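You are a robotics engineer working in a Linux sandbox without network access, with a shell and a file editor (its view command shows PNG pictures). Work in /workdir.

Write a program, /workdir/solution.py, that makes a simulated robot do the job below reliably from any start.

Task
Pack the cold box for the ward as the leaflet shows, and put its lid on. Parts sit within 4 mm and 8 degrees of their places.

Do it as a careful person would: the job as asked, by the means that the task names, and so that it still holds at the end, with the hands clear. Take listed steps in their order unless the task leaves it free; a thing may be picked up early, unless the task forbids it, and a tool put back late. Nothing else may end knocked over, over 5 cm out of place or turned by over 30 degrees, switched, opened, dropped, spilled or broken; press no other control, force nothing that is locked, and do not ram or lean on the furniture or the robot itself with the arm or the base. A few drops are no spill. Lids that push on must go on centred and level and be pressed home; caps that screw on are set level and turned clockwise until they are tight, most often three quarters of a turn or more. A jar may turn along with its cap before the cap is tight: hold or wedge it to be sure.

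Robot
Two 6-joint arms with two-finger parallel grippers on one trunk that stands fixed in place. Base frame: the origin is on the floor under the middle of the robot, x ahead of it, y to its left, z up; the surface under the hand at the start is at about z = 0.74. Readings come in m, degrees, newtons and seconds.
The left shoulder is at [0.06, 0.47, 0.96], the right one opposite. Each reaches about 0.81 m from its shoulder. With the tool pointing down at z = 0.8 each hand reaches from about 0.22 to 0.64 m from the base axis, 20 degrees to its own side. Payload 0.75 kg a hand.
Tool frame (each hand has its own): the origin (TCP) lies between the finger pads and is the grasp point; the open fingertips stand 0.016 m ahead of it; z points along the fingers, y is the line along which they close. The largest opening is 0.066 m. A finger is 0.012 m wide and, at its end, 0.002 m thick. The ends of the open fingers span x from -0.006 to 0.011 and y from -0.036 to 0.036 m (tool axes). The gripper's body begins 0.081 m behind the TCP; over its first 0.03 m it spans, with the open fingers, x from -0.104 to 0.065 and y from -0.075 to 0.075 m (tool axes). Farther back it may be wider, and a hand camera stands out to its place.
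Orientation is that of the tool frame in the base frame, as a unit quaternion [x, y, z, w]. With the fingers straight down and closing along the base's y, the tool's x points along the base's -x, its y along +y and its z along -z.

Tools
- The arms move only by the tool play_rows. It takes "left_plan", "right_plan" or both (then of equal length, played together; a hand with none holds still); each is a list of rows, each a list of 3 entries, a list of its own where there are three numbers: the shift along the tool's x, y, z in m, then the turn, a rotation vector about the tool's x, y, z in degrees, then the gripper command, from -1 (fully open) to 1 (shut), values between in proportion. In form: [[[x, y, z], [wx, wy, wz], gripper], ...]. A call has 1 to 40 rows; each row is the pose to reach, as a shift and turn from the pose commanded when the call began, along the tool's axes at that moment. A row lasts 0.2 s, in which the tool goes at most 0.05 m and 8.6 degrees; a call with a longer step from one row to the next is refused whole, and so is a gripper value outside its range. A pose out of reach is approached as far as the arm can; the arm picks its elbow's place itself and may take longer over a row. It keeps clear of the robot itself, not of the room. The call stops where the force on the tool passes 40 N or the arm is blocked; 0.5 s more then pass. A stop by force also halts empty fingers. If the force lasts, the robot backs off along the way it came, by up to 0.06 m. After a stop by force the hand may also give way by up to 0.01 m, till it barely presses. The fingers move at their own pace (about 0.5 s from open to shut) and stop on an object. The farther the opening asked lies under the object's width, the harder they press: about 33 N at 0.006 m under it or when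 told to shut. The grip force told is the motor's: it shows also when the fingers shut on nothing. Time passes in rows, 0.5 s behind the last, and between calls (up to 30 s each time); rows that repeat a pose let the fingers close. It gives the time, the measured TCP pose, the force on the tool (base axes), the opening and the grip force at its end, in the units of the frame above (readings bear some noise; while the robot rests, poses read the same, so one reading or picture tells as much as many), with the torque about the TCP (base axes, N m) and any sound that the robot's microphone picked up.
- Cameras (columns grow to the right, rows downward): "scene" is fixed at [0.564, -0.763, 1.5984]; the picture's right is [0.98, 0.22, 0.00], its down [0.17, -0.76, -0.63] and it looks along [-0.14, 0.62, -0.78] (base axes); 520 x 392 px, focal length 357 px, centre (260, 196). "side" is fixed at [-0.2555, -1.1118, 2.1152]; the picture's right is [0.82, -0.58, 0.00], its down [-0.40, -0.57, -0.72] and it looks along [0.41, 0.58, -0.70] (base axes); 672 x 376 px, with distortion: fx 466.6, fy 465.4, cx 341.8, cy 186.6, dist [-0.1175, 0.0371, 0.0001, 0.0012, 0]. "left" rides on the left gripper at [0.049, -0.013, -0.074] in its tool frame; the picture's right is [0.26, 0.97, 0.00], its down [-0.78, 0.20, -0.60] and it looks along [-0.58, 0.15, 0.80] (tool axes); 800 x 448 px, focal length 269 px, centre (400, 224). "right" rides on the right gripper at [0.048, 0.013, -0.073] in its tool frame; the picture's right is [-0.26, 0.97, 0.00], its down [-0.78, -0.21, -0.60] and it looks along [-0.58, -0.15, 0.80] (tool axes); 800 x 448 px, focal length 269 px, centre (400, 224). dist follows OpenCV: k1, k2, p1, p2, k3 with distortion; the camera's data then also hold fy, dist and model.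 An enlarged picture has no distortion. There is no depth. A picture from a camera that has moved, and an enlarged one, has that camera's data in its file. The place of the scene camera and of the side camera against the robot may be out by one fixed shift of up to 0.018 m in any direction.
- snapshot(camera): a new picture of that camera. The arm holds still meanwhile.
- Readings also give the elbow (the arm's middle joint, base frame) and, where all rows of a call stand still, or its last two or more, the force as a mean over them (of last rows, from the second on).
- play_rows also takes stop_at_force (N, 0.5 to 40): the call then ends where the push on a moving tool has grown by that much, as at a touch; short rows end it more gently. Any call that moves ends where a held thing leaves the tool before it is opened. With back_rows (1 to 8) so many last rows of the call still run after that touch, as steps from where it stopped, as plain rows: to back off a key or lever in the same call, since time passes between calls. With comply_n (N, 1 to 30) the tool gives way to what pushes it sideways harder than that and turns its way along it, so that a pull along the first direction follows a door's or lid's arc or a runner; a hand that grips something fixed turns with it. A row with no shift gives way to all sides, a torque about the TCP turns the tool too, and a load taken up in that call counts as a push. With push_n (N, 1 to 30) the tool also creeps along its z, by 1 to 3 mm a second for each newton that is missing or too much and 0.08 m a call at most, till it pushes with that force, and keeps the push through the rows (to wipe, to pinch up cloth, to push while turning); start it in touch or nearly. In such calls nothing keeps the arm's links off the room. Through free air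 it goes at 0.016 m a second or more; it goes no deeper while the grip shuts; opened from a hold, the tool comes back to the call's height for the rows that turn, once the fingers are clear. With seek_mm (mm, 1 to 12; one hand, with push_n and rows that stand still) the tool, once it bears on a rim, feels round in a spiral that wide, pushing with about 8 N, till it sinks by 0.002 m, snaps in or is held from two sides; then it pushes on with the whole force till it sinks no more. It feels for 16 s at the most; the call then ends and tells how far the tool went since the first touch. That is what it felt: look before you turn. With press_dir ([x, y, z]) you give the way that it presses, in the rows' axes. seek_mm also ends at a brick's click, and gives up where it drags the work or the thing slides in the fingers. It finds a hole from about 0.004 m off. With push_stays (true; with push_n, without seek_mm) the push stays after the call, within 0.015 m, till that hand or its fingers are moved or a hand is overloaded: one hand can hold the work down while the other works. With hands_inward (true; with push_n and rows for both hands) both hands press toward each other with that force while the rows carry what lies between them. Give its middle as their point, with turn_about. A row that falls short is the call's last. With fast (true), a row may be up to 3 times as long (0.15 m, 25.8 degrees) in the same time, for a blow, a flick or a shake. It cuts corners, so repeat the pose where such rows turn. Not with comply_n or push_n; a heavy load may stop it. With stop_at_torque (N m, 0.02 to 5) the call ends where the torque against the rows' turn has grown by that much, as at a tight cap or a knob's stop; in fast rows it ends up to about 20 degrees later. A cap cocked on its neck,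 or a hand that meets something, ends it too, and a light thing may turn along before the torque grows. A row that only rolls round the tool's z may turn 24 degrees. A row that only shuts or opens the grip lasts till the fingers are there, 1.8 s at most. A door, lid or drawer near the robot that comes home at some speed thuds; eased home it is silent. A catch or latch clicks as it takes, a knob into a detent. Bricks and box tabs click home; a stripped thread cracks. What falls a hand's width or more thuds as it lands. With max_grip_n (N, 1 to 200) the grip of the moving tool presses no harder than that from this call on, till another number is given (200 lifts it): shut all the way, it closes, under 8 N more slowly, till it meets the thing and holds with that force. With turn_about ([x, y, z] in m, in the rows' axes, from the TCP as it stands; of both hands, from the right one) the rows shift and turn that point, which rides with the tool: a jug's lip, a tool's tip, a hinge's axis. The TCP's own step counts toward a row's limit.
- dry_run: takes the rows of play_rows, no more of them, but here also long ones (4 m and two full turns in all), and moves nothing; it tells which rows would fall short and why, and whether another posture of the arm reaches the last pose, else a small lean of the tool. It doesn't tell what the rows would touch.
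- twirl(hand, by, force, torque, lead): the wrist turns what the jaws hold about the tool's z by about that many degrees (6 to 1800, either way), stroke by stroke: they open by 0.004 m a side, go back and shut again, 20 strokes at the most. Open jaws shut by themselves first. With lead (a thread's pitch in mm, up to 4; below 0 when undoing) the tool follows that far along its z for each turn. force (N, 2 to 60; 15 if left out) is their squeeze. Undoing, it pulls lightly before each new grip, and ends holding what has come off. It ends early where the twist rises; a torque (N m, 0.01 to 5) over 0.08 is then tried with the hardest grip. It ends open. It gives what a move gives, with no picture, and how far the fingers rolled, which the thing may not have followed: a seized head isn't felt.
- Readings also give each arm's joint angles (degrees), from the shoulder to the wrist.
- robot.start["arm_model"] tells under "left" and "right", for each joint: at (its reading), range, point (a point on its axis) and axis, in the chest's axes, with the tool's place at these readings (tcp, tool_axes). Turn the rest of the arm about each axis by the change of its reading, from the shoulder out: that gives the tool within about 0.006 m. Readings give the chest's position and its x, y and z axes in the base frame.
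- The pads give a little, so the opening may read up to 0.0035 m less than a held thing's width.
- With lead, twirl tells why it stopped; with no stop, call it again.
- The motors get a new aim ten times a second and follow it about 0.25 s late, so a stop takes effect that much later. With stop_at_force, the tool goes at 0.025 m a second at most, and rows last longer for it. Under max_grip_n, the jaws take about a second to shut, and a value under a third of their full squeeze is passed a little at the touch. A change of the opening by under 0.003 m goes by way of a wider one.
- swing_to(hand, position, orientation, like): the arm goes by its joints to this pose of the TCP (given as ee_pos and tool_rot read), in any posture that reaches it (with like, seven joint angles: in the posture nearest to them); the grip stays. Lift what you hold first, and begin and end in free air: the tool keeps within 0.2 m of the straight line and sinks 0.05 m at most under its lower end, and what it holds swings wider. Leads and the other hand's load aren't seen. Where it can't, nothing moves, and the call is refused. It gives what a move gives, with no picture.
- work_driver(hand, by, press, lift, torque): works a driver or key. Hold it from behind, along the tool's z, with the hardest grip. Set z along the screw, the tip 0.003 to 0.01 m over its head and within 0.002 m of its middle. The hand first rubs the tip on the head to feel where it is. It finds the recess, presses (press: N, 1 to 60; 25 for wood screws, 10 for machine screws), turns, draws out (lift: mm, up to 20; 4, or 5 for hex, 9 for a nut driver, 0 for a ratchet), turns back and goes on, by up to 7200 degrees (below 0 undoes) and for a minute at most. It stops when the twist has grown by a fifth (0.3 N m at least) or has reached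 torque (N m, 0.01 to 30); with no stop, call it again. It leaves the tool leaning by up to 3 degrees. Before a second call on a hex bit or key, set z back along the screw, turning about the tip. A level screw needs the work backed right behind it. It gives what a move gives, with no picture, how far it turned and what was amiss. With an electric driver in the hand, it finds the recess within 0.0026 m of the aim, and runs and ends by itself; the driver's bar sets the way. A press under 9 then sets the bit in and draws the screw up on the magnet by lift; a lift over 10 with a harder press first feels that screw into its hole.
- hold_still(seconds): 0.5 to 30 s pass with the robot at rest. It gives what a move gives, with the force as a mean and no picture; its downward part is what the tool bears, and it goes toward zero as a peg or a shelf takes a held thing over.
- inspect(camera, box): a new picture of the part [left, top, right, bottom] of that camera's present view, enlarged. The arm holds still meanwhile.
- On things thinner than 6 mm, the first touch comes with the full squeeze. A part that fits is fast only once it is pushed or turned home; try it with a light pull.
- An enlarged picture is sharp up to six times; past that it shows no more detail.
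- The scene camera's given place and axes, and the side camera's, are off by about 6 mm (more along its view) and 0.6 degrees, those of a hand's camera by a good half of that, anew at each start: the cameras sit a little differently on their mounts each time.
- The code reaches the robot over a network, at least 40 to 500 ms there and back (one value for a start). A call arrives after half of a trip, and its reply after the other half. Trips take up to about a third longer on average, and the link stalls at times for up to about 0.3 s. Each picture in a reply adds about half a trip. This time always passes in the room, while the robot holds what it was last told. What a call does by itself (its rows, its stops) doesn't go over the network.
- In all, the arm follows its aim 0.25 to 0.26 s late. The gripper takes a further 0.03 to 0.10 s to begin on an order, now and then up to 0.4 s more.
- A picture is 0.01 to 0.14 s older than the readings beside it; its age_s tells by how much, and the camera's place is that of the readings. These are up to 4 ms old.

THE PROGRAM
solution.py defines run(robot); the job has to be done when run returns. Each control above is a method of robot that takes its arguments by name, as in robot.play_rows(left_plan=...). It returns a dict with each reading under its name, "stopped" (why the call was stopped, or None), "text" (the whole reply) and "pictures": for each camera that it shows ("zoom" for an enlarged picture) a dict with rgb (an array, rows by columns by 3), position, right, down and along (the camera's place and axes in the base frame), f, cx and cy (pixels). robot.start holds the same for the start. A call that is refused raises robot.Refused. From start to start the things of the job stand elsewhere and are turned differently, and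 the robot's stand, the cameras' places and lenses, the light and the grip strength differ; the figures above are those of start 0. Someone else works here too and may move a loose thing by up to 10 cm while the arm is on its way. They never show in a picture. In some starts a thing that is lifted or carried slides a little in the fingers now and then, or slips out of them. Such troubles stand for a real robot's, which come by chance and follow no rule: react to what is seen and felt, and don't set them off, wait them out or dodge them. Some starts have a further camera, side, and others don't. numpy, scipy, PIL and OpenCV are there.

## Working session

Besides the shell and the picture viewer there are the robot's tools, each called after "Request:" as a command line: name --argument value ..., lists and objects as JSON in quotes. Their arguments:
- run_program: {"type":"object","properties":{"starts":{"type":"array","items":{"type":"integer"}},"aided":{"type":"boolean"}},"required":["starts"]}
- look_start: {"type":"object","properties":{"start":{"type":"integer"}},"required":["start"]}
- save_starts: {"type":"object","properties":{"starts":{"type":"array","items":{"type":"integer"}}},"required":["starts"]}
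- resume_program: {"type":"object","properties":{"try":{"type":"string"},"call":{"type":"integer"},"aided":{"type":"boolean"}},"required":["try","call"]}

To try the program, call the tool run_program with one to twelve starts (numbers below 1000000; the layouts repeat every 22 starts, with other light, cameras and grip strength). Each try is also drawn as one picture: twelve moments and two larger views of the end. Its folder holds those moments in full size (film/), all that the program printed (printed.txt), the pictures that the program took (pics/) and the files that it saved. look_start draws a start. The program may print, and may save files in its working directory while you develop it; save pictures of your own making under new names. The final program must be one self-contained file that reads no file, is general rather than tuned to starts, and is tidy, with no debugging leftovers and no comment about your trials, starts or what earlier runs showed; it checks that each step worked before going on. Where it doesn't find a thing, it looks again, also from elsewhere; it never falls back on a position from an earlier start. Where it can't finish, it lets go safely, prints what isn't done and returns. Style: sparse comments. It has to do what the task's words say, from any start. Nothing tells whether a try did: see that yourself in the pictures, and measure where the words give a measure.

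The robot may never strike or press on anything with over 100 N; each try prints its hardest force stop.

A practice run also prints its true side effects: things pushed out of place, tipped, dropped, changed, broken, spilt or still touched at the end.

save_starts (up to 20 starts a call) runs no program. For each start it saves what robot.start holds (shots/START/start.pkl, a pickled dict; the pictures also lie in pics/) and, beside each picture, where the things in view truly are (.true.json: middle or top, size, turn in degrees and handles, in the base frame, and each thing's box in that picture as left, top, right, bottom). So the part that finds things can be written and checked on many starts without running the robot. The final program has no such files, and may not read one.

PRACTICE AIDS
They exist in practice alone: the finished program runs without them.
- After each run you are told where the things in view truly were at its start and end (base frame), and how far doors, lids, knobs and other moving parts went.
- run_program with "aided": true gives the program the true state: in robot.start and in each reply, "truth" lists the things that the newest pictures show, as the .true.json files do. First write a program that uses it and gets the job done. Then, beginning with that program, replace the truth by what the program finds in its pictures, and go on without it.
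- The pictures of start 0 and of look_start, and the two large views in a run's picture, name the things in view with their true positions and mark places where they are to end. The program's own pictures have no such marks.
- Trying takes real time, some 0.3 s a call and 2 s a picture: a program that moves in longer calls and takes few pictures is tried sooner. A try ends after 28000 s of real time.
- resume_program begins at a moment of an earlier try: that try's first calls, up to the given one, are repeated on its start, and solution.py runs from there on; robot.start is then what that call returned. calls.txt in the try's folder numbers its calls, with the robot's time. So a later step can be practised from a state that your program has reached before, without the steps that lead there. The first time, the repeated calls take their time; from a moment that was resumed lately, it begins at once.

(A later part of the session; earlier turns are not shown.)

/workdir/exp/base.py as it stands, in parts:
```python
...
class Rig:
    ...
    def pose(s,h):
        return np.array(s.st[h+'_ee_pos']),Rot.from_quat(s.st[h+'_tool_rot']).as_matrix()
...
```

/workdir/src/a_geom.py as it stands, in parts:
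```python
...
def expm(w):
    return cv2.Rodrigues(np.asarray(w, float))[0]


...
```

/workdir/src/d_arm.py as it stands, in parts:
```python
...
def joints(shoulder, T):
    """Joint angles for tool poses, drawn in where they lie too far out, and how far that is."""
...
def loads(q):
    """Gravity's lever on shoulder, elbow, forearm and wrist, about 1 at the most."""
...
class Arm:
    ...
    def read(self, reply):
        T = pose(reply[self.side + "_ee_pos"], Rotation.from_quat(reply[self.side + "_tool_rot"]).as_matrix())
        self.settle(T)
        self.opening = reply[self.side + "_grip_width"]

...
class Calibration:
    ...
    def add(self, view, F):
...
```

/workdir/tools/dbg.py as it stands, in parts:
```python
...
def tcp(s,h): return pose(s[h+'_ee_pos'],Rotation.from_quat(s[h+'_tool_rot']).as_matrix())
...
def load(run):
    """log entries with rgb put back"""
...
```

```bash
cd /workdir; tail -12 /tmp/mon.txt; for s in 0 1 9 17 2 5; do echo "=== $s"; grep -E "MOVE|SEATED|SLIPPED|STOPPED|TEXT" runs/015_start$s/debug.txt | sed 's/TRUE centre in box/T/' | cut -c1-120; done
```

```text
12:48:08
Mem:            3984         641        3225          13         343        3343
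  RSS %CPU CMD
12:50:08
Mem:            3984         339        3606          13         263        3645
  RSS %CPU CMD
13156  0.4 /process_api --firecracker-init --addr 0.0.0.0:2024 --max-ws-buffer-size 32768 --block-lo
 4844  0.0 bash /dev/fd/3
=== 0
 21 MOVE cold box right at [ 0.468 -0.063  0.79 ] a7 p0 c0.1 > [ 0.33 -0.04] tilt 0 yaw -162 t=45
 33 MOVE cool pack right at [ 0.503 -0.382  0.781] a0 p-7 c1.4  t=82
 60  SEATED cool pack True [78.7 -1.1 53.1] err 1.3 mm 1.2 deg T [79. -1. 53.] yaw 0 tilt 0
 60 MOVE cool pack right at [ 0.503 -0.537  0.778] a0 p-7 c2.3  t=125
 85  SEATED cool pack True [-80.1  -1.3  54.1] err 2.2 mm 0.2 deg T [-79.  -1.  53.] yaw 0 tilt 0
 85 MOVE vial insert left at [0.569 0.211 0.784] a6 p7 c0.4  t=164
110  SEATED vial insert True [-1.2  1.3 52.3] err 1.7 mm 0.6 deg T [-1.  1. 52.] yaw 0 tilt 0
110 MOVE vial left at [0.43  0.158 0.774] a22 p0 c0.8  t=207
132  SEATED vial True [-30.8 -30.2  53.5] err 0.8 mm 0.7 deg T [-30. -30.  53.] yaw -147 tilt 0
132 MOVE vial left at [0.627 0.358 0.771] a23 p15 c1.5  t=240
151  SEATED vial True [29.9 30.9 52.4] err 3.2 mm 0.4 deg T [30. 30. 53.] yaw 41 tilt 0
151 MOVE vial left at [0.557 0.113 0.775] a20 p15 c1.7  t=273
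174  SEATED vial True [-29.7  28.6  52.8] err 2.1 mm 1.0 deg T [-29.  29.  53.] yaw -20 tilt 0
174 MOVE logger left at [0.546 0.067 0.77 ] a3 p15 c1.5  t=307
202  SEATED logger True [ 30.7 -31.9  52.8] err 1.6 mm 0.7 deg T [ 30. -32.  54.] yaw -180 tilt 0
204  SEATED cool pack False [78.7 -1.1 53.1] err 1.3 mm 1.2 deg T [79. -2. 53.] yaw 0 tilt 0
206  SEATED cool pack False [78.7 -1.1 53.1] err 1.3 mm 1.2 deg T [79. -2. 53.] yaw 0 tilt 0
208  SEATED cool pack True [79.  -1.8 52.3] err 2.2 mm 1.4 deg T [79. -2. 53.] yaw 0 tilt 0
208  SEATED cool pack False [-80.1  -1.3  54.1] err 2.2 mm 0.2 deg T [-79.  -0.  53.] yaw 0 tilt 0
210  SEATED cool pack True [-80.7  -0.4  52.3] err 2.5 mm 1.0 deg T [-79.  -0.  53.] yaw 0 tilt 0
210  SEATED vial True [-29.9  28.4  52.1] err 1.8 mm 0.7 deg T [-29.  28.  53.] yaw -20 tilt 0
210  SEATED vial True [-30.5 -30.5  51.8] err 2.9 mm 1.0 deg T [-29. -30.  53.] yaw -147 tilt 0
210  SEATED vial False [29.9 30.9 52.4] err 4.0 mm 0.4 deg T [31. 29. 53.] yaw 41 tilt 0
212  SEATED vial True [30.3 29.  52.6] err 2.0 mm 0.9 deg T [31. 29. 53.] yaw 41 tilt 0
212  SEATED logger False [ 30.7 -31.9  52.8] err 1.6 mm 0.7 deg T [ 30. -32.  54.] yaw -180 tilt 0
214  SEATED logger False [ 30.7 -31.9  52.8] err 1.6 mm 0.7 deg T [ 30. -32.  54.] yaw -180 tilt 0
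216  SEATED logger False [ 30.7 -31.9  52.8] err 1.6 mm 0.7 deg T [ 30. -32.  54.] yaw -180 tilt 0
218 MOVE logger left at [ 0.292 -0.021  0.816] a3 p0 c0.0  t=375
220 MOVE logger left at [ 0.296 -0.017  0.806] a3 p0 c0.5  t=379
273  SEATED logger True [ 29.8 -29.1  53. ] err 4.0 mm 0.4 deg T [ 30. -29.  54.] yaw -180 tilt 0
275  SEATED logger False [ 29.8 -29.1  53. ] err 4.0 mm 0.4 deg T [ 30. -29.  54.] yaw -180 tilt 0
277  SEATED logger True [ 29.5 -29.3  53.9] err 3.9 mm 0.6 deg T [ 30. -29.  54.] yaw -180 tilt 0
277 MOVE logger right at [ 0.303 -0.023  0.794] a1 p0 c0.9  t=455
302  SEATED logger True [ 30.6 -31.5  53.3] err 1.3 mm 0.5 deg T [ 31. -31.  54.] yaw -180 tilt 0
304  SEATED cool pack True [77.8 -3.  53.1] err 2.9 mm 0.8 deg T [78. -3. 53.] yaw 0 tilt 0
304  SEATED cool pack True [-80.1  -0.5  53.6] err 1.9 mm 0.9 deg T [-79.  -0.  53.] yaw 0 tilt 0
304  SEATED vial True [-30.6  29.2  51.8] err 1.7 mm 0.2 deg T [-29.  29.  53.] yaw -20 tilt 0
304  SEATED vial True [-30.4 -30.   51.8] err 2.3 mm 0.7 deg T [-29. -29.  53.] yaw -147 tilt 0
304  SEATED vial True [29.6 29.8 52.6] err 1.3 mm 0.4 deg T [30. 30. 53.] yaw 41 tilt 0
304  SEATED logger False [ 30.6 -31.5  53.3] err 1.3 mm 0.5 deg T [ 31. -31.  54.] yaw -180 tilt 0
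306  SEATED logger False [ 30.6 -31.5  53.3] err 1.3 mm 0.5 deg T [ 31. -31.  54.] yaw -180 tilt 0
308  SEATED logger True [ 30.1 -31.2  54.1] err 1.4 mm 0.2 deg T [ 31. -31.  54.] yaw -180 tilt 0
308 MOVE lid right at [ 0.527 -0.275  0.769] a0 p0 c0.1  t=508
329  SEATED lid True [ -0.8   0.7 114.3] err 1.1 mm 0.5 deg T [  0.   1. 115.] yaw -180 tilt 0
=== 1
 21 MOVE cold box right at [ 0.48 -0.09  0.79] a7 p0 c0.0 > [0.33 0.  ] tilt 0 yaw -142 t=44
 33 MOVE cool pack right at [ 0.528 -0.554  0.778] a12 p-7 c1.2  t=76
 58  SEATED cool pack True [76.6  0.  51.5] err 1.9 mm 1.2 deg T [78.  0. 53.] yaw -180 tilt 0
 58 MOVE cool pack right at [ 0.339 -0.286  0.778] a0 p22 c2.8  t=114
148 MOVE cool pack right at [ 0.313 -0.197  0.777] a12 p22 c2.8  t=253
233 MOVE cool pack right at [ 0.555 -0.077  0.776] a12 p30 c3.9  t=369
335 MOVE cool pack right at [ 0.282 -0.158  0.775] a12 p37 c5.8  t=517
397 MOVE cool pack left at [ 0.312 -0.159  0.778] a12 p30 c4.0  t=624
=== 9
 21 MOVE cold box left at [0.558 0.02  0.79 ] a14 p15 c0.7 > [0.33 0.  ] tilt 0 yaw -134 t=42
 32 MOVE cool pack right at [ 0.447 -0.183  0.78 ] a0 p-7 c1.1  t=76
 56  SEATED cool pack True [77.7 -0.1 53.1] err 0.5 mm 1.1 deg T [79.  1. 53.] yaw 1 tilt 0
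 56 MOVE cool pack right at [ 0.635 -0.526  0.782] a0 p22 c1.5  t=114
133  SEATED cool pack True [-81.6  -1.5  53.4] err 3.4 mm 0.4 deg T [-78.  -1.  53.] yaw 0 tilt 0
135  SEATED cool pack False [-81.6  -1.5  53.4] err 3.4 mm 0.4 deg T [-78.  -1.  53.] yaw 0 tilt 0
137  SEATED cool pack True [-78.5  -2.5  53.3] err 2.5 mm 0.5 deg T [-78.  -1.  53.] yaw 0 tilt 0
137 MOVE vial insert left at [0.677 0.35  0.78 ] a3 p22 c1.1  t=229
165  SEATED vial insert True [-1.6  1.3 52.3] err 2.1 mm 0.2 deg T [-1.  1. 52.] yaw 0 tilt 0
165 MOVE vial left at [0.554 0.391 0.77 ] a23 p0 c0.5  t=275
233 MOVE vial left at [0.495 0.357 0.767] a23 p0 c0.5  t=372
294 MOVE vial left at [0.492 0.359 0.767] a23 p0 c0.5  t=458
360 MOVE vial left at [0.493 0.358 0.766] a23 p0 c0.5  t=550
=== 17
 21 MOVE cold box left at [0.529 0.025 0.79 ] a14 p15 c0.4 > [0.33 0.  ] tilt 0 yaw -153 t=40
 28 MOVE cold box left at [0.529 0.026 0.79 ] a9 p7 c0.4 > [0.33 0.  ] tilt 0 yaw -153 t=62
 30 MOVE cold box left at [0.572 0.065 0.79 ] a9 p7 c0.5 > [0.33 0.  ] tilt 0 yaw -153 t=66
 42 MOVE cool pack right at [ 0.556 -0.408  0.78 ] a0 p-7 c1.2  t=94
 65  SEATED cool pack True [77.3 -0.9 53.3] err 1.6 mm 0.8 deg T [77. -1. 53.] yaw -180 tilt 0
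 65 MOVE cool pack right at [ 0.508 -0.275  0.783] a0 p22 c2.5  t=125
 95 MOVE cool pack right at [0.552 0.006 0.779] a0 p37 c4.8  t=166
143 MOVE cool pack right at [ 0.464 -0.439  0.777] a12 p22 c2.7  t=251
175  SEATED cool pack True [-78.6  -1.2  53.8] err 1.3 mm 1.0 deg T [-78.  -0.  53.] yaw 179 tilt 0
175 MOVE vial insert left at [0.509 0.425 0.782] a7 p0 c0.0  t=293
199  SEATED vial insert True [ 0.1  0.1 52.3] err 0.2 mm 0.5 deg T [ 0.  1. 52.] yaw 0 tilt 0
199 MOVE vial left at [0.319 0.219 0.771] a21 p0 c0.5  t=329
224  SEATED vial True [-29.7 -30.3  52.5] err 1.1 mm 0.2 deg T [-30. -30.  53.] yaw 155 tilt 0
224 MOVE vial left at [0.551 0.324 0.772] a23 p7 c0.9  t=359
252  SEATED vial True [-29.2  32.3  52.7] err 0.8 mm 0.5 deg T [-29.  32.  53.] yaw 49 tilt 0
252 MOVE vial left at [0.598 0.224 0.771] a23 p7 c1.2  t=395
271  SEATED vial True [31.1 33.2 52.8] err 1.5 mm 1.0 deg T [30. 32. 53.] yaw 51 tilt 0
271 MOVE logger left at [0.412 0.208 0.744] a3 p-97 c19.8 > [0.36 0.25] tilt 90 yaw -30 t=422
285 MOVE logger left at [0.371 0.28  0.745] a3 p-45 c10.4 > [0.34 0.28] tilt 0 yaw 59 t=447
300 MOVE logger left at [0.341 0.278 0.769] a3 p0 c0.0  t=472
335  SEATED logger True [ 30.2 -28.8  52.7] err 1.3 mm 0.4 deg T [ 30. -29.  54.] yaw -180 tilt 0
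337  SEATED cool pack True [-77.1  -0.6  52.8] err 1.3 mm 0.9 deg T [-78.  -0.  53.] yaw 179 tilt 0
337  SEATED cool pack True [77.9 -3.5 53.3] err 3.4 mm 0.8 deg T [77. -4. 53.] yaw -180 tilt 0
339  SEATED cool pack True [76.5 -2.9 53.3] err 3.5 mm 0.5 deg T [77. -4. 53.] yaw -180 tilt 0
341  SEATED cool pack False [76.5 -2.9 53.3] err 3.5 mm 0.5 deg T [77. -4. 53.] yaw -180 tilt 0
341  SEATED vial False [31.1 33.2 52.8] err 1.8 mm 1.0 deg T [30. 32. 53.] yaw 51 tilt 0
343  SEATED vial True [30.5 32.5 52.8] err 1.5 mm 0.3 deg T [30. 32. 53.] yaw 51 tilt 0
343  SEATED vial True [-29.6 -29.9  52.5] err 1.5 mm 0.8 deg T [-31. -29.  53.] yaw 155 tilt 0
343  SEATED vial True [-29.6  32.1  52.7] err 1.2 mm 0.1 deg T [-30.  32.  53.] yaw 49 tilt 0
343  SEATED logger False [ 30.2 -28.8  52.7] err 1.3 mm 0.4 deg T [ 30. -29.  54.] yaw -180 tilt 0
345  SEATED logger False [ 30.2 -28.8  52.7] err 1.3 mm 0.4 deg T [ 30. -29.  54.] yaw -180 tilt 0
347  SEATED logger True [ 30.  -29.   53.3] err 1.4 mm 0.2 deg T [ 30. -29.  54.] yaw -180 tilt 0
347 MOVE cool pack right at [ 0.268 -0.024  0.793] a0 p-7 c2.5  t=526
378  SEATED cool pack True [76.8 -2.1 53.5] err 2.7 mm 0.4 deg T [76. -3. 53.] yaw -180 tilt 0
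380  SEATED cool pack True [-77.2  -0.5  54.4] err 1.5 mm 0.9 deg T [-78.  -0.  53.] yaw 179 tilt 0
380  SEATED cool pack True [76.9 -2.3 53.2] err 2.8 mm 0.3 deg T [76. -3. 53.] yaw -180 tilt 0
380  SEATED vial True [30.5 32.3 52.7] err 1.4 mm 0.1 deg T [30. 31. 53.] yaw 51 tilt 0
380  SEATED vial True [-30.1 -29.9  52.8] err 1.8 mm 0.7 deg T [-31. -30.  53.] yaw 155 tilt 0
380  SEATED vial True [-30.2  31.8  52.1] err 1.8 mm 0.6 deg T [-30.  32.  53.] yaw 49 tilt 0
380  SEATED logger False [ 30.  -29.   53.3] err 1.4 mm 0.2 deg T [ 30. -29.  54.] yaw -180 tilt 0
382  SEATED logger False [ 30.  -29.   53.3] err 1.4 mm 0.2 deg T [ 30. -29.  54.] yaw -180 tilt 0
384  SEATED logger False [ 30.  -29.   53.3] err 1.4 mm 0.2 deg T [ 30. -29.  54.] yaw -180 tilt 0
384 MOVE logger left at [0.302 0.022 0.817] a3 p0 c0.0  t=574
397 MOVE logger left at [0.289 0.028 0.815] a3 p0 c0.1  t=607
=== 2
 21 MOVE vial right at [ 0.373 -0.021  0.771] a3 p0 c4.1 > [ 0.34 -0.2 ] tilt 0 yaw 0 t=42
 36 MOVE logger left at [0.403 0.042 0.77 ] a2 p-15 c4.4 > [0.37 0.24] tilt 0 yaw 180 t=93
 51 MOVE cold box left at [0.526 0.059 0.789] a0 p0 c0.1 > [0.3 0. ] tilt 0 yaw -103 t=126
 63 MOVE cool pack right at [ 0.491 -0.429  0.78 ] a12 p-7 c1.3  t=155
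 86  SEATED cool pack True [77.8  1.7 53. ] err 1.8 mm 0.3 deg T [78.  2. 53.] yaw 0 tilt 0
 86 MOVE cool pack right at [ 0.585 -0.351  0.783] a0 p22 c1.8  t=193
109  SEATED cool pack True [-80.5   1.   53.9] err 2.3 mm 0.7 deg T [-80.   2.  53.] yaw -180 tilt 0
109 MOVE vial insert left at [0.587 0.328 0.782] a1 p0 c0.0  t=228
149  SEATED vial insert False [ 0.  0. 52.] err 0.0 mm 0.0 deg T [-1.  1. 52.] yaw -1 tilt 0
151  SEATED vial insert True [-0.6  0.  51.9] err 0.6 mm 0.4 deg T [-1.  1. 52.] yaw -1 tilt 0
151 MOVE vial right at [ 0.342 -0.197  0.77 ] a3 p0 c0.8  t=289
187  SEATED vial True [-29.1 -32.1  53.3] err 0.9 mm 1.1 deg T [-30. -31.  53.] yaw -34 tilt 0
187 MOVE vial left at [0.605 0.204 0.779] a22 p15 c1.4  t=343
208  SEATED vial True [32.6 29.6 52.8] err 1.3 mm 0.7 deg T [32. 29. 53.] yaw 52 tilt 0
208 MOVE vial left at [0.331 0.389 0.768] a23 p-7 c1.5  t=377
228  SEATED vial True [-28.1  29.9  52. ] err 1.3 mm 0.4 deg T [-28.  31.  53.] yaw 69 tilt 0
228 MOVE logger left at [0.368 0.238 0.767] a1 p0 c0.3  t=410
252  SEATED logger True [ 31.  -30.4  53.2] err 1.1 mm 0.4 deg T [ 31. -30.  54.] yaw -1 tilt 0
254  SEATED cool pack True [-80.5   2.7  51.9] err 3.3 mm 2.5 deg T [-78.   4.  53.] yaw -180 tilt 0
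254  SEATED cool pack True [77.6 -1.8 52.7] err 2.0 mm 0.1 deg T [76. -2. 53.] yaw 0 tilt 0
254  SEATED vial False [32.6 29.6 52.8] err 1.3 mm 0.7 deg T [31. 30. 53.] yaw 52 tilt 0
256  SEATED vial True [31.7 29.4 52.9] err 0.7 mm 0.9 deg T [31. 30. 53.] yaw 52 tilt 0
256  SEATED vial True [-29.4 -31.3  53.2] err 1.0 mm 0.4 deg T [-30. -31.  53.] yaw -34 tilt 0
256  SEATED vial True [-28.7  29.5  52.7] err 0.7 mm 0.1 deg T [-29.  30.  53.] yaw 69 tilt 0
256  SEATED logger False [ 31.  -30.4  53.2] err 1.1 mm 0.4 deg T [ 31. -30.  54.] yaw -1 tilt 0
258  SEATED logger False [ 31.  -30.4  53.2] err 1.4 mm 0.5 deg T [ 31. -30.  54.] yaw -1 tilt 0
260  SEATED logger True [ 31.1 -30.3  53.5] err 1.4 mm 1.0 deg T [ 31. -30.  54.] yaw -1 tilt 0
260 MOVE lid right at [ 0.527 -0.167  0.767] a0 p0 c0.1  t=459
=== 5
 21 MOVE vial left at [0.427 0.118 0.771] a22 p0 c4.1 > [0.4  0.28] tilt 0 yaw -30 t=41
 36 MOVE logger left at [0.442 0.032 0.772] a0 p-7 c5.1 > [0.34 0.28] tilt 0 yaw -90 t=90
 40 MOVE logger left at [0.441 0.032 0.772] a2 p7 c5.7 > [0.34 0.28] tilt 0 yaw 90 t=103
 56 MOVE cold box left at [0.571 0.106 0.79 ] a12 p7 c0.2 > [0.3 0. ] tilt 0 yaw -93 t=134
 69 MOVE cool pack right at [ 0.542 -0.374  0.778] a12 p-7 c1.3  t=165
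 92  SEATED cool pack True [77.4  2.1 52.6] err 2.3 mm 1.2 deg T [78.  2. 53.] yaw 179 tilt 0
 92 MOVE cool pack right at [ 0.635 -0.294  0.787] a0 p22 c1.6  t=201
138 MOVE cool pack right at [ 0.401 -0.159  0.779] a12 p22 c2.3  t=291
162  SEATED cool pack True [-81.3   0.4  54. ] err 2.7 mm 1.0 deg T [-79.   1.  53.] yaw 0 tilt 0
162 MOVE vial insert left at [0.633 0.457 0.781] a0 p7 c0.2  t=329
193  SEATED vial insert True [ 0.1 -0.4 52.8] err 0.6 mm 0.2 deg T [ 1.  0. 52.] yaw 0 tilt 0
193 MOVE vial left at [0.401 0.28  0.769] a0 p0 c0.7  t=373
217  SEATED vial True [-30.6 -29.   52.6] err 1.2 mm 0.9 deg T [-30. -29.  53.] yaw -148 tilt 0
217 MOVE vial left at [0.422 0.493 0.772] a0 p0 c1.3  t=404
240  SEATED vial True [-29.5  29.7  52.9] err 0.5 mm 0.8 deg T [-29.  29.  53.] yaw -62 tilt 0
240 MOVE vial left at [0.415 0.388 0.755] a12 p-90 c14.3 > [0.37 0.19] tilt 90 yaw 29 t=437
254 MOVE vial left at [0.411 0.204 0.753] a12 p-45 c9.0 > [0.37 0.2 ] tilt 0 yaw 180 t=465
268 MOVE vial left at [0.371 0.199 0.768] a9 p0 c1.2  t=491
288  SEATED vial True [32.4 31.5 52.3] err 1.7 mm 0.7 deg T [33. 30. 53.] yaw -101 tilt 0
288 MOVE logger left at [0.344 0.279 0.768] a3 p0 c0.5  t=518
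308  SEATED logger True [ 31.3 -29.   53.2] err 0.8 mm 0.9 deg T [ 31. -29.  54.] yaw 179 tilt 0
310  SEATED cool pack True [-80.5   1.6  51.9] err 2.9 mm 1.5 deg T [-79.   2.  53.] yaw 0 tilt 0
310  SEATED cool pack False [77.4  2.1 52.6] err 2.3 mm 1.2 deg T [78. -1. 53.] yaw 179 tilt 0
312  SEATED cool pack True [77.7  1.  53.1] err 1.1 mm 1.5 deg T [78. -1. 53.] yaw 179 tilt 0
312  SEATED vial True [-30.6 -29.   53.7] err 2.0 mm 1.2 deg T [-30. -28.  53.] yaw -148 tilt 0
312  SEATED vial True [32.1 31.8 52. ] err 2.0 mm 1.5 deg T [33. 30. 53.] yaw -102 tilt 0
312  SEATED vial True [-29.8  31.3  51.9] err 1.6 mm 1.2 deg T [-29.  30.  53.] yaw -62 tilt 0
312  SEATED logger True [ 31.1 -28.8  53.3] err 0.9 mm 0.3 deg T [ 31. -29.  54.] yaw 179 tilt 0
312 MOVE lid right at [ 0.582 -0.111  0.77 ] a0 p22 c1.2  t=551
333  SEATED lid True [  0.2  -0.7 115.1] err 0.7 mm 0.3 deg T [  0.   0. 115.] yaw -180 tilt 0
```

```bash
cd /workdir && awk '$1>=58 && $1<=160' runs/015_start1/debug.txt | grep -v "part " | sed 's/TRUE centre in box/T/' | cut -c1-120 | head -120
```

```text
 58    box 239 1.00 [-0.6 -0.5 0.1 mm -0.2 0.1 0.1 deg]
 58  SEATED cool pack True [76.6  0.  51.5] err 1.9 mm 1.2 deg T [78.  0. 53.] yaw -180 tilt 0
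 58 MOVE cool pack right at [ 0.339 -0.286  0.778] a0 p22 c2.8  t=114
 60    box 120 0.98 [0.6 0.6 0.5 mm 1.1 0.2 -0.5 deg]
 62   grasp err [-0.3 -0.9 0.2 mm 0.2 0.4 -0.0 deg]
 65    load 184 0.96 [-2.2 0.2 0.2 mm 0.4 -0.1 0.2 deg] open 16.0
 65    box 108 0.84 [0.8 0.2 -0.4 mm 0.2 -0.2 0.2 deg]
 67    load 181 0.99 [-0.4 -0.1 0.2 mm 0.0 -0.0 0.1 deg] open 15.7
 67    box 205 0.99 [-1.3 -0.4 0.1 mm -1.1 -0.1 0.3 deg]
 70    load 173 0.92 [0.0 -0.1 -0.1 mm 0.1 0.1 -0.1 deg] open 15.7
 70    box 24 1.00 [0.0 -0.5 -0.1 mm 0.1 0.0 0.0 deg]
 70    align [1.4 -4.1 89.6 mm 0.1 -0.2 0.1 deg] 4.3 T [-74.  -5. 142.] yaw -180 tilt 1
 72    load 159 0.85 [-0.3 0.2 0.1 mm 0.2 0.2 0.3 deg] open 15.7
 72    box 22 1.00 [-0.0 0.1 0.3 mm 0.1 0.0 -0.0 deg]
 72    align [-1.0 2.4 93.6 mm -0.4 -0.2 0.3 deg] 2.8 T [-76.   2. 146.] yaw -180 tilt 1
 74    load 166 0.91 [-0.1 -0.2 -0.0 mm -0.1 0.1 0.0 deg] open 15.7
 74    enter [-0.1 -2.8 72.0 mm 0.1 -0.1 0.3 deg] 2.9 T [-75.  -3. 124.] yaw -180 tilt 2
 76    load 174 0.93 [-0.6 0.0 0.0 mm -0.0 0.5 -0.0 deg] open 16.0
 76    align [0.5 -1.8 59.1 mm -0.0 -0.7 -0.3 deg] 2.0 T [-79.  -3. 111.] yaw 179 tilt 1
 78    load 159 0.92 [-0.9 -0.0 0.3 mm -0.0 0.6 0.1 deg] open 16.0
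 78    enter [0.7 -0.9 40.4 mm 0.1 -0.8 0.2 deg] 1.3 T [-79.  -2.  92.] yaw -180 tilt 1
 79    home [-11.6 -0.5 22.5 mm -0.6 2.6 0.0 deg] 11.6 
 83    load 199 0.99 [-6.8 0.0 0.0 mm -0.1 6.2 0.5 deg] open 15.9
 83    box 198 0.99 [-5.8 -0.0 -0.3 mm -0.3 -0.1 0.2 deg]
 86    load 175 0.86 [-0.2 0.0 0.0 mm 0.1 0.4 -0.1 deg] open 15.9
 86    align [1.3 -6.2 93.1 mm -0.3 -0.3 0.1 deg] 6.3 T [-74.  -6. 145.] yaw -180 tilt 1
 88    load 176 0.87 [-0.2 0.0 -0.0 mm 0.1 0.2 0.2 deg] open 15.9
 88    align [-0.4 3.5 88.4 mm 0.1 -0.6 0.0 deg] 3.5 T [-76.   3. 140.] yaw -180 tilt 1
 90    load 167 0.83 [-0.0 -0.0 0.0 mm 0.0 0.1 0.0 deg] open 15.9
 90    align [0.6 -3.2 93.1 mm 0.0 -0.4 0.3 deg] 3.4 T [-74.  -3. 145.] yaw -180 tilt 1
 92    load 185 0.92 [-0.1 0.1 0.0 mm 0.1 0.1 0.1 deg] open 15.9
 92    align [-2.3 0.6 92.0 mm -0.4 0.0 0.2 deg] 2.5 T [-77.   1. 144.] yaw -180 tilt 2
 94    load 183 0.92 [-0.0 -0.1 -0.1 mm -0.1 0.1 -0.1 deg] open 15.9
 94    enter [-0.4 -2.8 76.0 mm 0.4 0.1 0.2 deg] 2.8 T [-75.  -3. 128.] yaw -180 tilt 2
 96    load 189 0.91 [-1.5 0.2 0.1 mm -0.1 0.8 -0.3 deg] open 15.9
 96    align [0.2 0.9 63.9 mm 0.4 -0.7 -0.3 deg] 1.0 T [-79.   0. 116.] yaw -180 tilt 0
 98    load 158 0.84 [-1.2 0.0 0.1 mm -0.0 0.8 0.1 deg] open 15.9
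 98    enter [0.4 0.7 40.4 mm 0.3 -0.6 0.1 deg] 0.9 T [-80.   1.  92.] yaw -180 tilt 0
 99    home [-13.5 -0.6 21.9 mm -0.4 3.1 -0.2 deg] 13.7 
103    load 193 0.96 [-7.5 -0.1 0.2 mm 0.1 7.0 1.6 deg] open 15.8
103    box 170 0.99 [-7.8 0.4 0.1 mm -0.0 -0.1 1.0 deg]
106    load 170 0.83 [0.3 -0.0 0.0 mm 0.1 0.2 -0.4 deg] open 15.8
106    align [5.1 -6.2 88.3 mm -0.1 -1.3 -0.1 deg] 8.1 T [-71.  -5. 140.] yaw -180 tilt 0
108    load 183 0.90 [0.0 -0.1 -0.1 mm -0.2 0.0 -0.0 deg] open 15.8
108    align [-3.0 2.8 95.2 mm 0.0 0.3 -0.4 deg] 4.4 T [-79.   3. 147.] yaw -180 tilt 2
110    load 184 0.90 [-0.1 -0.0 0.0 mm 0.0 0.1 0.0 deg] open 15.8
110    align [1.4 -1.7 91.0 mm 0.1 -0.3 0.2 deg] 2.4 T [-74.  -0. 143.] yaw -179 tilt 1
112    load 181 0.89 [-0.1 0.1 0.0 mm 0.1 0.1 -0.2 deg] open 15.8
112    box 1 1.00 [-0.2 0.6 0.1 mm 0.2 0.2 -0.0 deg]
112    enter [-0.3 0.8 71.9 mm 0.1 -0.5 -0.3 deg] 1.0 T [-77.   1. 124.] yaw -180 tilt 1
114    load 183 0.91 [-0.2 0.0 0.1 mm 0.0 0.0 0.1 deg] open 15.8
114    box 1 1.00 [-0.1 1.0 0.0 mm 0.2 0.2 -0.0 deg]
114    align [1.4 2.1 57.0 mm 0.4 -0.6 -0.1 deg] 2.5 T [-79.   3. 109.] yaw -180 tilt 1
116    load 166 0.81 [-1.5 0.1 0.0 mm 0.0 0.9 0.1 deg] open 15.8
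116    box 1 1.00 [-0.2 0.8 0.1 mm 0.2 0.2 -0.0 deg]
116    align [1.0 0.1 60.3 mm -0.1 -0.9 0.0 deg] 1.0 T [-79.   1. 112.] yaw -180 tilt 0
118    load 171 0.90 [-3.9 0.0 0.3 mm 0.2 3.6 0.6 deg] open 15.8
118    enter [3.3 -3.5 42.2 mm -0.3 -3.5 0.7 deg] 5.3 T [-80.  -3.  94.] yaw -180 tilt 1
119    home [-9.9 -4.1 19.5 mm -0.4 2.7 0.2 deg] 10.9 
123    load 160 0.84 [-8.0 -0.1 0.2 mm -0.0 6.9 0.7 deg] open 15.8
123    box 71 1.00 [-5.2 -3.9 0.2 mm -0.2 0.0 0.4 deg]
126    load 136 0.73 [-0.5 -0.1 -0.0 mm -0.1 0.5 -0.2 deg] open 15.8
126    align [2.8 -7.3 89.9 mm 0.1 -0.7 0.6 deg] 8.1 T [-72.  -9. 143.] yaw -179 tilt 2
128    load 141 0.75 [-0.1 0.1 0.0 mm 0.1 0.3 0.1 deg] open 15.8
128    align [-1.8 2.2 92.9 mm -0.2 -0.4 -0.5 deg] 3.3 T [-77.   1. 145.] yaw -180 tilt 2
130    load 136 0.73 [-0.0 -0.0 -0.0 mm -0.0 0.1 -0.1 deg] open 15.8
130    align [-0.7 -3.0 92.6 mm -0.1 -0.1 0.0 deg] 3.1 T [-74.  -4. 145.] yaw -180 tilt 3
132    load 137 0.73 [-0.0 0.0 0.0 mm 0.0 0.1 0.1 deg] open 15.8
132    align [-0.8 1.2 92.4 mm 0.1 -0.2 0.2 deg] 1.6 T [-75.   0. 145.] yaw -180 tilt 3
134    load 136 0.73 [-0.0 0.0 -0.0 mm 0.0 0.1 0.1 deg] open 15.8
134    enter [-0.3 -1.7 74.2 mm -0.1 -0.1 0.2 deg] 1.8 T [-75.  -3. 127.] yaw -180 tilt 3
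136    load 132 0.72 [-2.1 0.2 0.0 mm 0.2 1.9 0.7 deg] open 16.0
136    align [0.9 -0.7 62.1 mm -0.2 -1.6 0.3 deg] 1.3 T [-79.  -2. 115.] yaw -180 tilt 2
138    load 123 0.71 [-0.7 0.1 -0.0 mm 0.1 0.3 0.2 deg] open 15.4
138    enter [1.4 -2.5 40.6 mm -0.2 -0.7 0.6 deg] 3.2 T [-77.  -3.  94.] yaw -179 tilt 2
139    home [-6.6 -2.6 12.4 mm -0.3 1.4 0.3 deg] 7.5 
143    load 163 0.89 [-3.2 0.3 0.1 mm 0.1 1.5 1.0 deg] open 15.4
143    box 48 0.49 [32.1 -1.0 -10.2 mm 0.7 -0.8 1.5 deg]
145   down [-0.4 -4.1 -0.5 mm -0.5 -0.5 -0.4 deg]
148 MOVE cool pack right at [ 0.313 -0.197  0.777] a12 p22 c2.8  t=253
151    box 6 0.75 [-0.1 1.9 1.2 mm 0.6 0.0 0.9 deg]
153   grasp err [-0.5 0.1 0.1 mm -0.3 0.3 0.0 deg]
156    load 184 0.98 [1.9 0.1 0.5 mm -0.4 -0.4 0.1 deg] open 15.7
156    box 1 0.50 [-0.3 1.4 0.1 mm 0.4 0.2 0.1 deg]
158    load 178 0.99 [0.2 0.0 0.0 mm 0.1 -0.1 -0.2 deg] open 15.7
158    box 214 1.00 [-11.1 3.7 -0.1 mm 0.4 0.1 0.9 deg]
```

View /workdir/runs/015_start1/film.png

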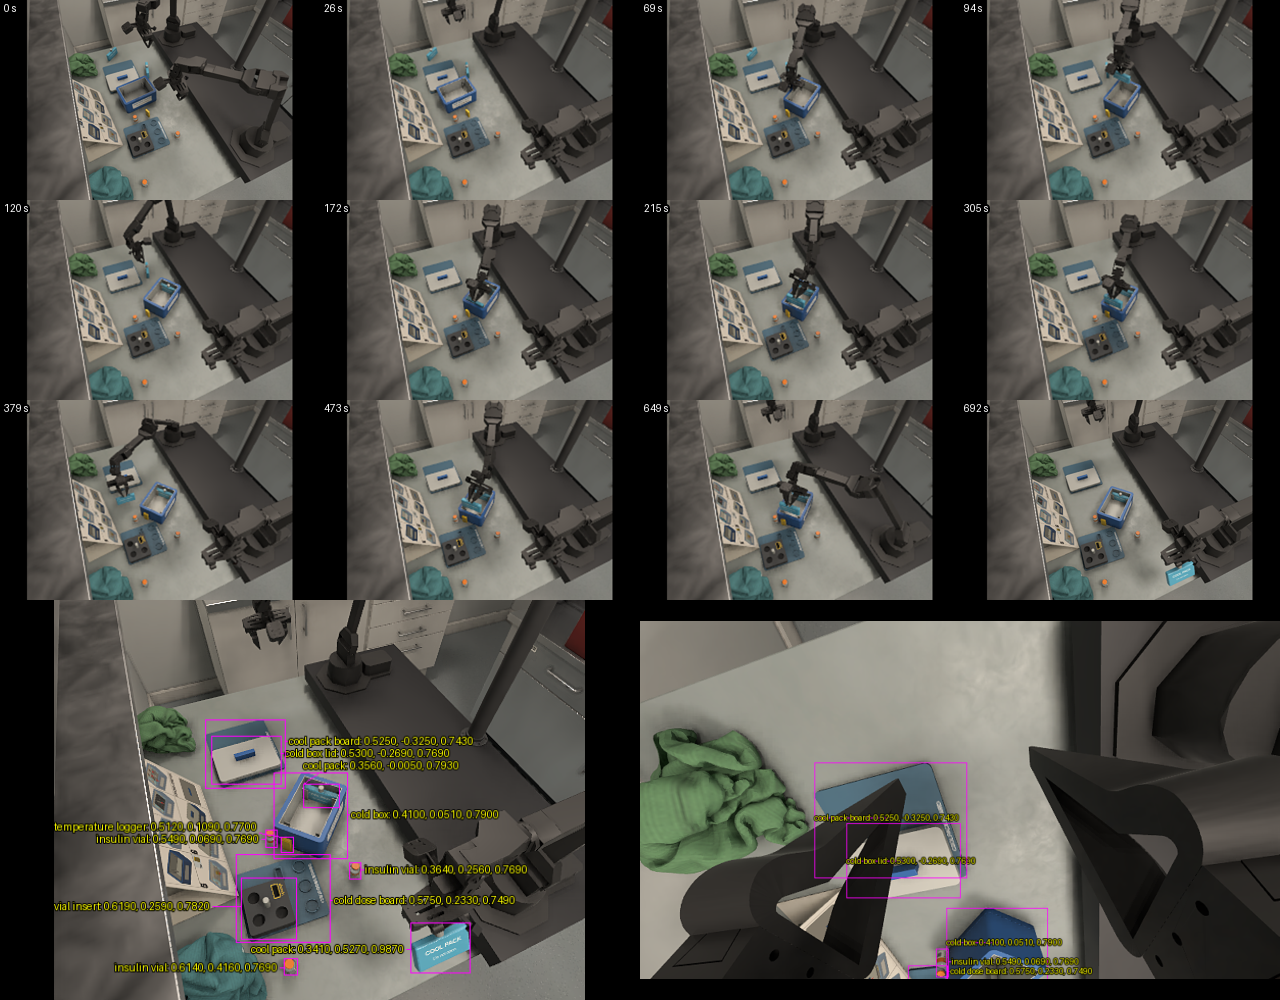

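```bash
cd /workdir && cat > tools/t33.py <<'E'
exec(open('/workdir/tools/dbg.py').read())
def chain(run):
    L=pickle.load(open(run+'/log.pkl','rb')); out={}
    for h in('left','right'):
        sh=np.add(L[0]['reply']['chest position'],L[0]['reply']['arm_model'][h]['point'][1])
        C=tcp(L[0]['reply'],h); rec=[]; 
        for e in L[1:]:
            if e['call']=='play_rows' and h+'_plan' in e['args']:
                rows=e['args'][h+'_plan']; P=np.array([C@pose(r[0],expm(np.radians(r[1]))) for r in rows]); C=P[-1]
                T=tcp(e['reply'],h); bad=bool(e['reply']['stopped']) or 'out of reach' in e['reply']['text'] or len(e['args'])>1
                rec.append((e['n'],joints(sh,P)[0],joints(sh,T)[0],bad,np.array(e['reply'][h+'_joint angles'])))
        out[h]=rec
    return out
if __name__=='__main__':
    R=chain('runs/015_start1')['right']
    last=None
    for n,Q,q,bad,ja in R:
        if 58<n<136: print(n,bad,'dcmd',(Q[-1]-last[0]).round(2),'dq',(q-last[1]).round(2),'lag',(Q[-1]-q).round(2))
        last=(Q[-1],q)
E
python3 tools/t33.py | cut -c1-170
```

```text
59 False dcmd [ -38.31  -11.03   30.32   11.27   -3.94 -174.35] dq [ -38.07  -11.36   29.37   12.05   -3.82 -174.26] lag [-0.21 -0.81  0.44 -0.3   0.1  -0.08]
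61 False dcmd [ 2.36  1.18  4.57 -0.46 -5.99  1.58] dq [ 1.8   0.15  4.15 -0.39 -5.5   1.02] lag [ 0.35  0.22  0.86 -0.37 -0.39  0.48]
62 False dcmd [ 1.21  2.62  3.93  1.82 -6.87 -1.16] dq [ 1.39  2.4   4.17  1.47 -7.33 -0.61] lag [ 0.16  0.44  0.63 -0.02  0.07 -0.06]
63 False dcmd [0. 0. 0. 0. 0. 0.] dq [-0.03  0.02  0.07  0.19 -0.01 -0.14] lag [ 0.19  0.42  0.56 -0.21  0.08  0.08]
64 False dcmd [-0.01 -6.16 -2.64 -0.98  6.81  2.27] dq [ 0.06 -4.8  -1.73 -0.84  6.72  2.02] lag [ 0.12 -0.94 -0.35 -0.35  0.17  0.34]
66 False dcmd [ 45.5   17.73 -52.02 -21.35   9.42 183.05] dq [ 45.72  18.49 -52.69 -22.55   9.69 183.44] lag [-0.1  -1.7   0.33  0.85 -0.1  -0.05]
68 False dcmd [-13.88   7.89 -10.01  -2.1  -10.59 -12.41] dq [-14.12   8.34 -10.82  -1.21  -9.78 -13.  ] lag [ 0.15 -2.15  1.13 -0.03 -0.91  0.53]
69 False dcmd [ 1.56  0.94  4.49 -0.96 -4.19  1.32] dq [ 1.53 -0.88  4.92 -1.3  -4.53  1.78] lag [ 0.17 -0.33  0.7   0.3  -0.57  0.07]
71 False dcmd [-1.05 -1.8  -1.19  0.32  0.48 -0.9 ] dq [-0.74 -0.24 -0.15  0.26  0.19 -0.86] lag [-0.14 -1.89 -0.33  0.37 -0.28  0.03]
73 False dcmd [ 1.13  2.74  3.3  -1.05 -3.39  2.08] dq [ 0.75  0.98  2.19 -1.16 -3.02  1.61] lag [ 0.25 -0.13  0.77  0.48 -0.65  0.5 ]
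75 False dcmd [-0.74  1.41 -0.26 -0.09 -1.27  0.13] dq [-0.26  1.57 -0.37  0.04 -1.16  0.55] lag [-0.24 -0.29  0.88  0.34 -0.76  0.08]
77 False dcmd [-0.09  0.5   2.94 -0.67 -3.96  0.56] dq [-0.07  0.56  2.8  -0.63 -3.76  0.59] lag [-0.26 -0.34  1.02  0.31 -0.96  0.05]
79 False dcmd [ 0.13  3.13  3.62 -1.53 -7.15  2.25] dq [-0.17  0.74  3.01 -1.91 -6.88  1.99] lag [ 0.05  2.05  1.63  0.68 -1.23  0.3 ]
80 False dcmd [ 0.04 -3.17 -1.37 -0.17  0.66 -0.46] dq [ 0.14 -0.22  0.3   0.09  0.11  0.2 ] lag [-0.05 -0.9  -0.04  0.42 -0.68 -0.36]
81 False dcmd [-0.05 -5.33 -9.03  2.08 12.84 -3.54] dq [-0.02 -4.11 -9.18  2.17 12.69 -3.55] lag [-0.09 -2.12  0.11  0.33 -0.52 -0.35]
82 False dcmd [12.9  -6.01 10.09  3.3  13.41 11.11] dq [13.12 -8.09  9.74  3.01 13.27 10.85] lag [-0.3  -0.05  0.47  0.62 -0.38 -0.09]
84 False dcmd [-13.12   5.04  -2.94  -6.78 -19.9   -7.78] dq [-13.45   5.12  -3.13  -6.46 -19.7   -8.26] lag [ 0.02 -0.13  0.65  0.31 -0.58  0.4 ]
85 False dcmd [ 1.66 -0.43  3.99 -0.64 -3.24  1.71] dq [ 1.58 -0.44  3.91 -0.66 -3.22  2.13] lag [ 0.1  -0.12  0.74  0.33 -0.6  -0.03]
87 False dcmd [-1.06 -1.7   0.72 -0.41 -0.6  -0.37] dq [-0.77 -0.03  0.94 -0.4  -0.61 -0.38] lag [-0.19 -1.79  0.52  0.31 -0.59 -0.02]
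89 False dcmd [ 1.03 -0.38 -0.96 -0.33  0.1   0.48] dq [ 0.67 -0.17 -0.34 -0.3   0.28  0.53] lag [ 0.16 -2.   -0.1   0.28 -0.78 -0.07]
91 False dcmd [-0.81  0.14  1.04 -0.25 -0.53  0.36] dq [-0.51 -0.2   0.65  0.03 -1.17  0.02] lag [-0.14 -1.66  0.29 -0.01 -0.14  0.27]
93 False dcmd [ 0.98  2.52  1.8  -1.27 -2.31  1.72] dq [ 0.7   0.92  1.5  -1.57 -1.99  1.75] lag [ 0.13 -0.06  0.59  0.29 -0.46  0.24]
95 False dcmd [-0.79  1.45 -0.28 -0.13 -1.31  0.13] dq [-0.57  1.39 -0.19 -0.04 -1.26  0.04] lag [-0.09  0.    0.5   0.19 -0.51  0.33]
97 False dcmd [ 0.01  1.25  2.63 -1.34 -4.46  1.57] dq [-0.01  1.14  2.96 -1.59 -4.78  1.73] lag [-0.07  0.12  0.17  0.44 -0.19  0.18]
99 False dcmd [ 0.48  3.81  2.73 -3.59 -6.69  4.41] dq [ 0.01  1.79  1.68 -4.43 -6.3   4.89] lag [ 0.4   2.14  1.22  1.28 -0.58 -0.3 ]
100 False dcmd [-0.17 -2.98 -1.29 -1.16  0.25  0.48] dq [ 0.25 -0.04  0.   -0.13  0.28  0.28] lag [-0.02 -0.8  -0.07  0.25 -0.61 -0.1 ]
101 False dcmd [-0.05 -6.78 -6.97  5.13 11.73 -6.87] dq [ 0.04 -5.58 -6.67  4.8  11.49 -6.63] lag [-0.11 -2.   -0.37  0.57 -0.37 -0.34]
102 False dcmd [13.28 -6.32  8.09  4.9  16.13  8.69] dq [13.33 -8.06  6.96  4.72 16.49  8.48] lag [-0.16 -0.26  0.76  0.75 -0.73 -0.12]
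104 False dcmd [-13.3    5.96  -1.98 -10.49 -21.96  -3.16] dq [-13.57   5.54  -1.19 -10.58 -22.72  -2.67] lag [ 0.11  0.16 -0.03  0.84  0.03 -0.61]
105 False dcmd [ 1.64  0.41  3.01 -1.06 -2.11  2.11] dq [ 1.58  0.68  2.33 -0.18 -1.3   1.2 ] lag [ 0.17 -0.11  0.65 -0.03 -0.78  0.29]
107 False dcmd [-1.19 -2.16 -0.46 -0.74 -0.93 -0.09] dq [-0.83 -0.6   0.42 -1.56 -1.37  0.83] lag [-0.19 -1.67 -0.23  0.78 -0.34 -0.63]
109 False dcmd [ 0.82  1.17  1.11  0.36 -0.35 -0.08] dq [ 0.33  0.04  0.44  0.85 -0.21 -0.66] lag [ 0.3  -0.55  0.44  0.29 -0.48 -0.05]
111 False dcmd [-0.67  2.    1.34 -2.06 -2.49  2.46] dq [-0.14  1.61  1.03 -1.91 -2.01  2.2 ] lag [-0.23 -0.16  0.76  0.14 -0.96  0.21]
113 False dcmd [-0.15  1.62 -0.48 -0.71 -1.13  0.57] dq [-0.16  1.65 -0.08 -0.92 -1.11  0.87] lag [-0.22 -0.19  0.35  0.35 -0.97 -0.09]
115 False dcmd [ 0.4  -1.97 -0.62  0.22 -0.17 -0.26] dq [-0.02 -0.22  0.03  0.07 -0.62  0.1 ] lag [ 0.2  -1.94 -0.3   0.49 -0.53 -0.45]
117 False dcmd [ 0.36  3.26  2.34 -4.13 -3.49  4.68] dq [ 0.45  1.4   1.68 -4.12 -3.34  4.68] lag [ 0.11 -0.08  0.36  0.49 -0.68 -0.46]
119 False dcmd [  0.74   4.05   4.25 -18.02  -7.49  19.42] dq [  0.69   2.02   3.96 -19.04  -7.17  19.67] lag [ 0.16  1.95  0.65  1.51 -1.   -0.71]
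120 False dcmd [-0.1  -2.93 -0.87 -1.47  0.35  0.91] dq [ 0.1   0.08 -0.23  0.26  0.07 -0.45] lag [-0.05 -1.06  0.01 -0.22 -0.72  0.64]
121 False dcmd [ -0.1   -8.67  -4.67  15.61   8.81 -17.75] dq [ -0.02  -8.08  -3.91  14.75   8.35 -16.48] lag [-0.13 -1.65 -0.75  0.63 -0.25 -0.63]
122 False dcmd [ 16.33   6.08 -10.15  -2.46  16.79  10.28] dq [ 16.49   4.71 -11.4   -2.54  17.3    9.73] lag [-0.29 -0.28  0.5   0.71 -0.77 -0.08]
124 False dcmd [-16.45  -5.18  14.99  -7.99 -20.64   0.71] dq [-16.94  -5.42  14.93  -7.76 -20.62   0.63] lag [ 0.2  -0.04  0.56  0.48 -0.79  0.01]
125 False dcmd [ 1.9   0.66  2.61 -4.6  -1.87  5.35] dq [ 1.88  0.57  2.83 -4.58 -2.13  5.27] lag [ 0.22  0.04  0.34  0.46 -0.53  0.08]
127 False dcmd [-1.24 -1.9   0.03 -1.04 -0.26  0.91] dq [-0.91 -0.07  0.03 -0.88 -0.16  1.11] lag [-0.11 -1.79  0.33  0.3  -0.63 -0.12]
129 False dcmd [ 0.98  0.14  0.61 -1.48 -0.34  1.45] dq [ 0.55 -0.11  0.54 -1.66 -0.48  1.49] lag [ 0.31 -1.53  0.41  0.48 -0.49 -0.16]
131 False dcmd [-0.79 -0.14  0.22 -0.14 -0.02  0.02] dq [-0.33 -0.14  0.2   0.2  -0.11 -0.56] lag [-0.14 -1.53  0.43  0.14 -0.4   0.42]
133 False dcmd [ 0.84  3.17  1.05 -5.33 -1.35  6.17] dq [ 0.27  1.6   1.11 -5.25 -1.47  6.16] lag [ 0.43  0.04  0.37  0.07 -0.28  0.43]
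135 False dcmd [-0.73  1.76 -0.74 -2.39 -0.61  2.57] dq [-0.02  1.9  -0.68 -3.46 -0.09  3.87] lag [-0.27 -0.1   0.31  1.13 -0.79 -0.87]
```

```bash
cd /workdir && cat > tools/t34.py <<'E'
exec(open('/workdir/tools/t33.py').read().split("if __name__")[0])
for run in sorted(glob.glob('runs/015*')+glob.glob('runs/013*')):
    for h,R in chain(run).items():
        S=[[] for _ in range(6)]; same=[[] for _ in range(6)]
        for a,b,c in zip(R,R[1:],R[2:]):
            if b[3] or c[3]: continue
            d0=b[2]-a[2]; dc=c[1][-1]-b[1][-1]; dq=c[2]-b[2]
            if np.abs(dq).max()>8 or np.abs(d0).max()>8: continue
            steps=np.diff(np.vstack([b[1][-1:],c[1]]),axis=0); prev=np.diff(np.vstack([a[1][-1:],b[1]]),axis=0)
            for j in range(6):
                mono=abs(np.abs(steps[:,j]).sum()-abs(dc[j]))<.1 and abs(np.abs(prev[:,j]).sum()-abs(prev[:,j].sum()))<.1
                if mono and abs(d0[j])>.25 and abs(dq[j])>.25:
                    loss=(dc[j]-dq[j])*np.sign(dq[j])/(2*loads(c[2])[0] if j==1 else 2)
                    (S if d0[j]*dq[j]<0 else same)[j].append(loss)
        f=lambda x:'%5.2f±%.2f(%2d)'%(np.median(x),1.48*np.median(np.abs(x-np.median(x))),len(x)) if len(x)>2 else ' '*14
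        print(run[5:],h[0],'rev',' '.join(f(np.array(x)) for x in S))
        if run.endswith('015_start1'): print('             same',' '.join(f(np.array(x)) for x in same))
E
python3 tools/t34.py
```

```text
013_start0 l rev                                0.31±0.18( 5) -0.04±0.08( 3) -0.08±0.05( 3) -0.05±0.14( 3)
013_start0 r rev                                0.20±0.06( 3) -0.00±0.06( 4) -0.05±0.06( 3)               
013_start1 l rev  0.21±0.03( 4)                 0.17±0.27( 7)  0.02±0.05( 9) -0.22±0.28( 7)  0.09±0.09( 3)
013_start1 r rev                 0.90±0.10( 6)  0.35±0.21( 6)  0.07±0.05( 6)  0.02±0.19( 6)               
013_start17 l rev                                0.21±0.36( 4)  0.03±0.19( 3) -0.11±0.11( 8)               
013_start17 r rev                                                                                          
013_start5 l rev                                               0.08±0.33( 3)  0.17±0.06( 4)               
013_start5 r rev  0.26±0.06( 6)  0.90±0.05( 3)  0.48±0.01( 3)  0.03±0.11( 6) -0.02±0.16( 9)  0.30±0.15( 5)
015_start0 l rev                                0.06±0.11( 4)  0.17±0.07( 3) -0.15±0.15(11)               
015_start0 r rev  0.24±0.07( 8)  1.00±0.14( 4)                 0.02±0.02( 3)  0.00±0.20( 4)  0.19±0.07( 3)
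015_start1 l rev                                                                                          
             same                                                                                          
015_start1 r rev  0.15±0.07(55)  0.92±0.04( 5)  0.30±0.07( 5)  0.03±0.20(13) -0.02±0.17(15)  0.05±0.20( 8)
             same -0.07±0.07( 6) -0.00±0.10(22)  0.02±0.24(19) -0.16±0.21(16)  0.03±0.29(25)  0.01±0.19(20)
015_start17 l rev  0.30±0.01( 3)  1.01±0.05( 3)  0.28±0.18( 9)                -0.03±0.26( 8)  0.15±0.04( 4)
015_start17 r rev  0.26±0.07( 4)  1.03±0.06( 4)  0.24±0.15( 8)  0.06±0.12( 8)  0.07±0.11( 5)  0.11±0.19( 5)
015_start2 l rev                 0.99±0.07( 3)  0.30±0.07( 4)  0.09±0.04( 3)  0.04±0.29( 6)               
015_start2 r rev  0.22±0.02( 4)  0.92±0.18( 5)  0.26±0.07( 8)  0.02±0.09( 8) -0.01±0.16(12)  0.17±0.18( 6)
015_start5 l rev  0.23±0.09( 3)  0.97±0.06( 4)  0.25±0.17(11)  0.10±0.09( 9) -0.02±0.21( 8)  0.11±0.16( 4)
015_start5 r rev  0.22±0.01( 4)                                                                           
015_start9 l rev                 0.85±0.08( 4)  0.38±0.18(14)  0.04±0.09(24)  0.13±0.27(12)  0.11±0.11(11)
015_start9 r rev  0.21±0.07( 5)                 0.33±0.08( 4) -0.00±0.16( 6)  0.18±0.20( 3)  0.15±0.16( 3)
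```

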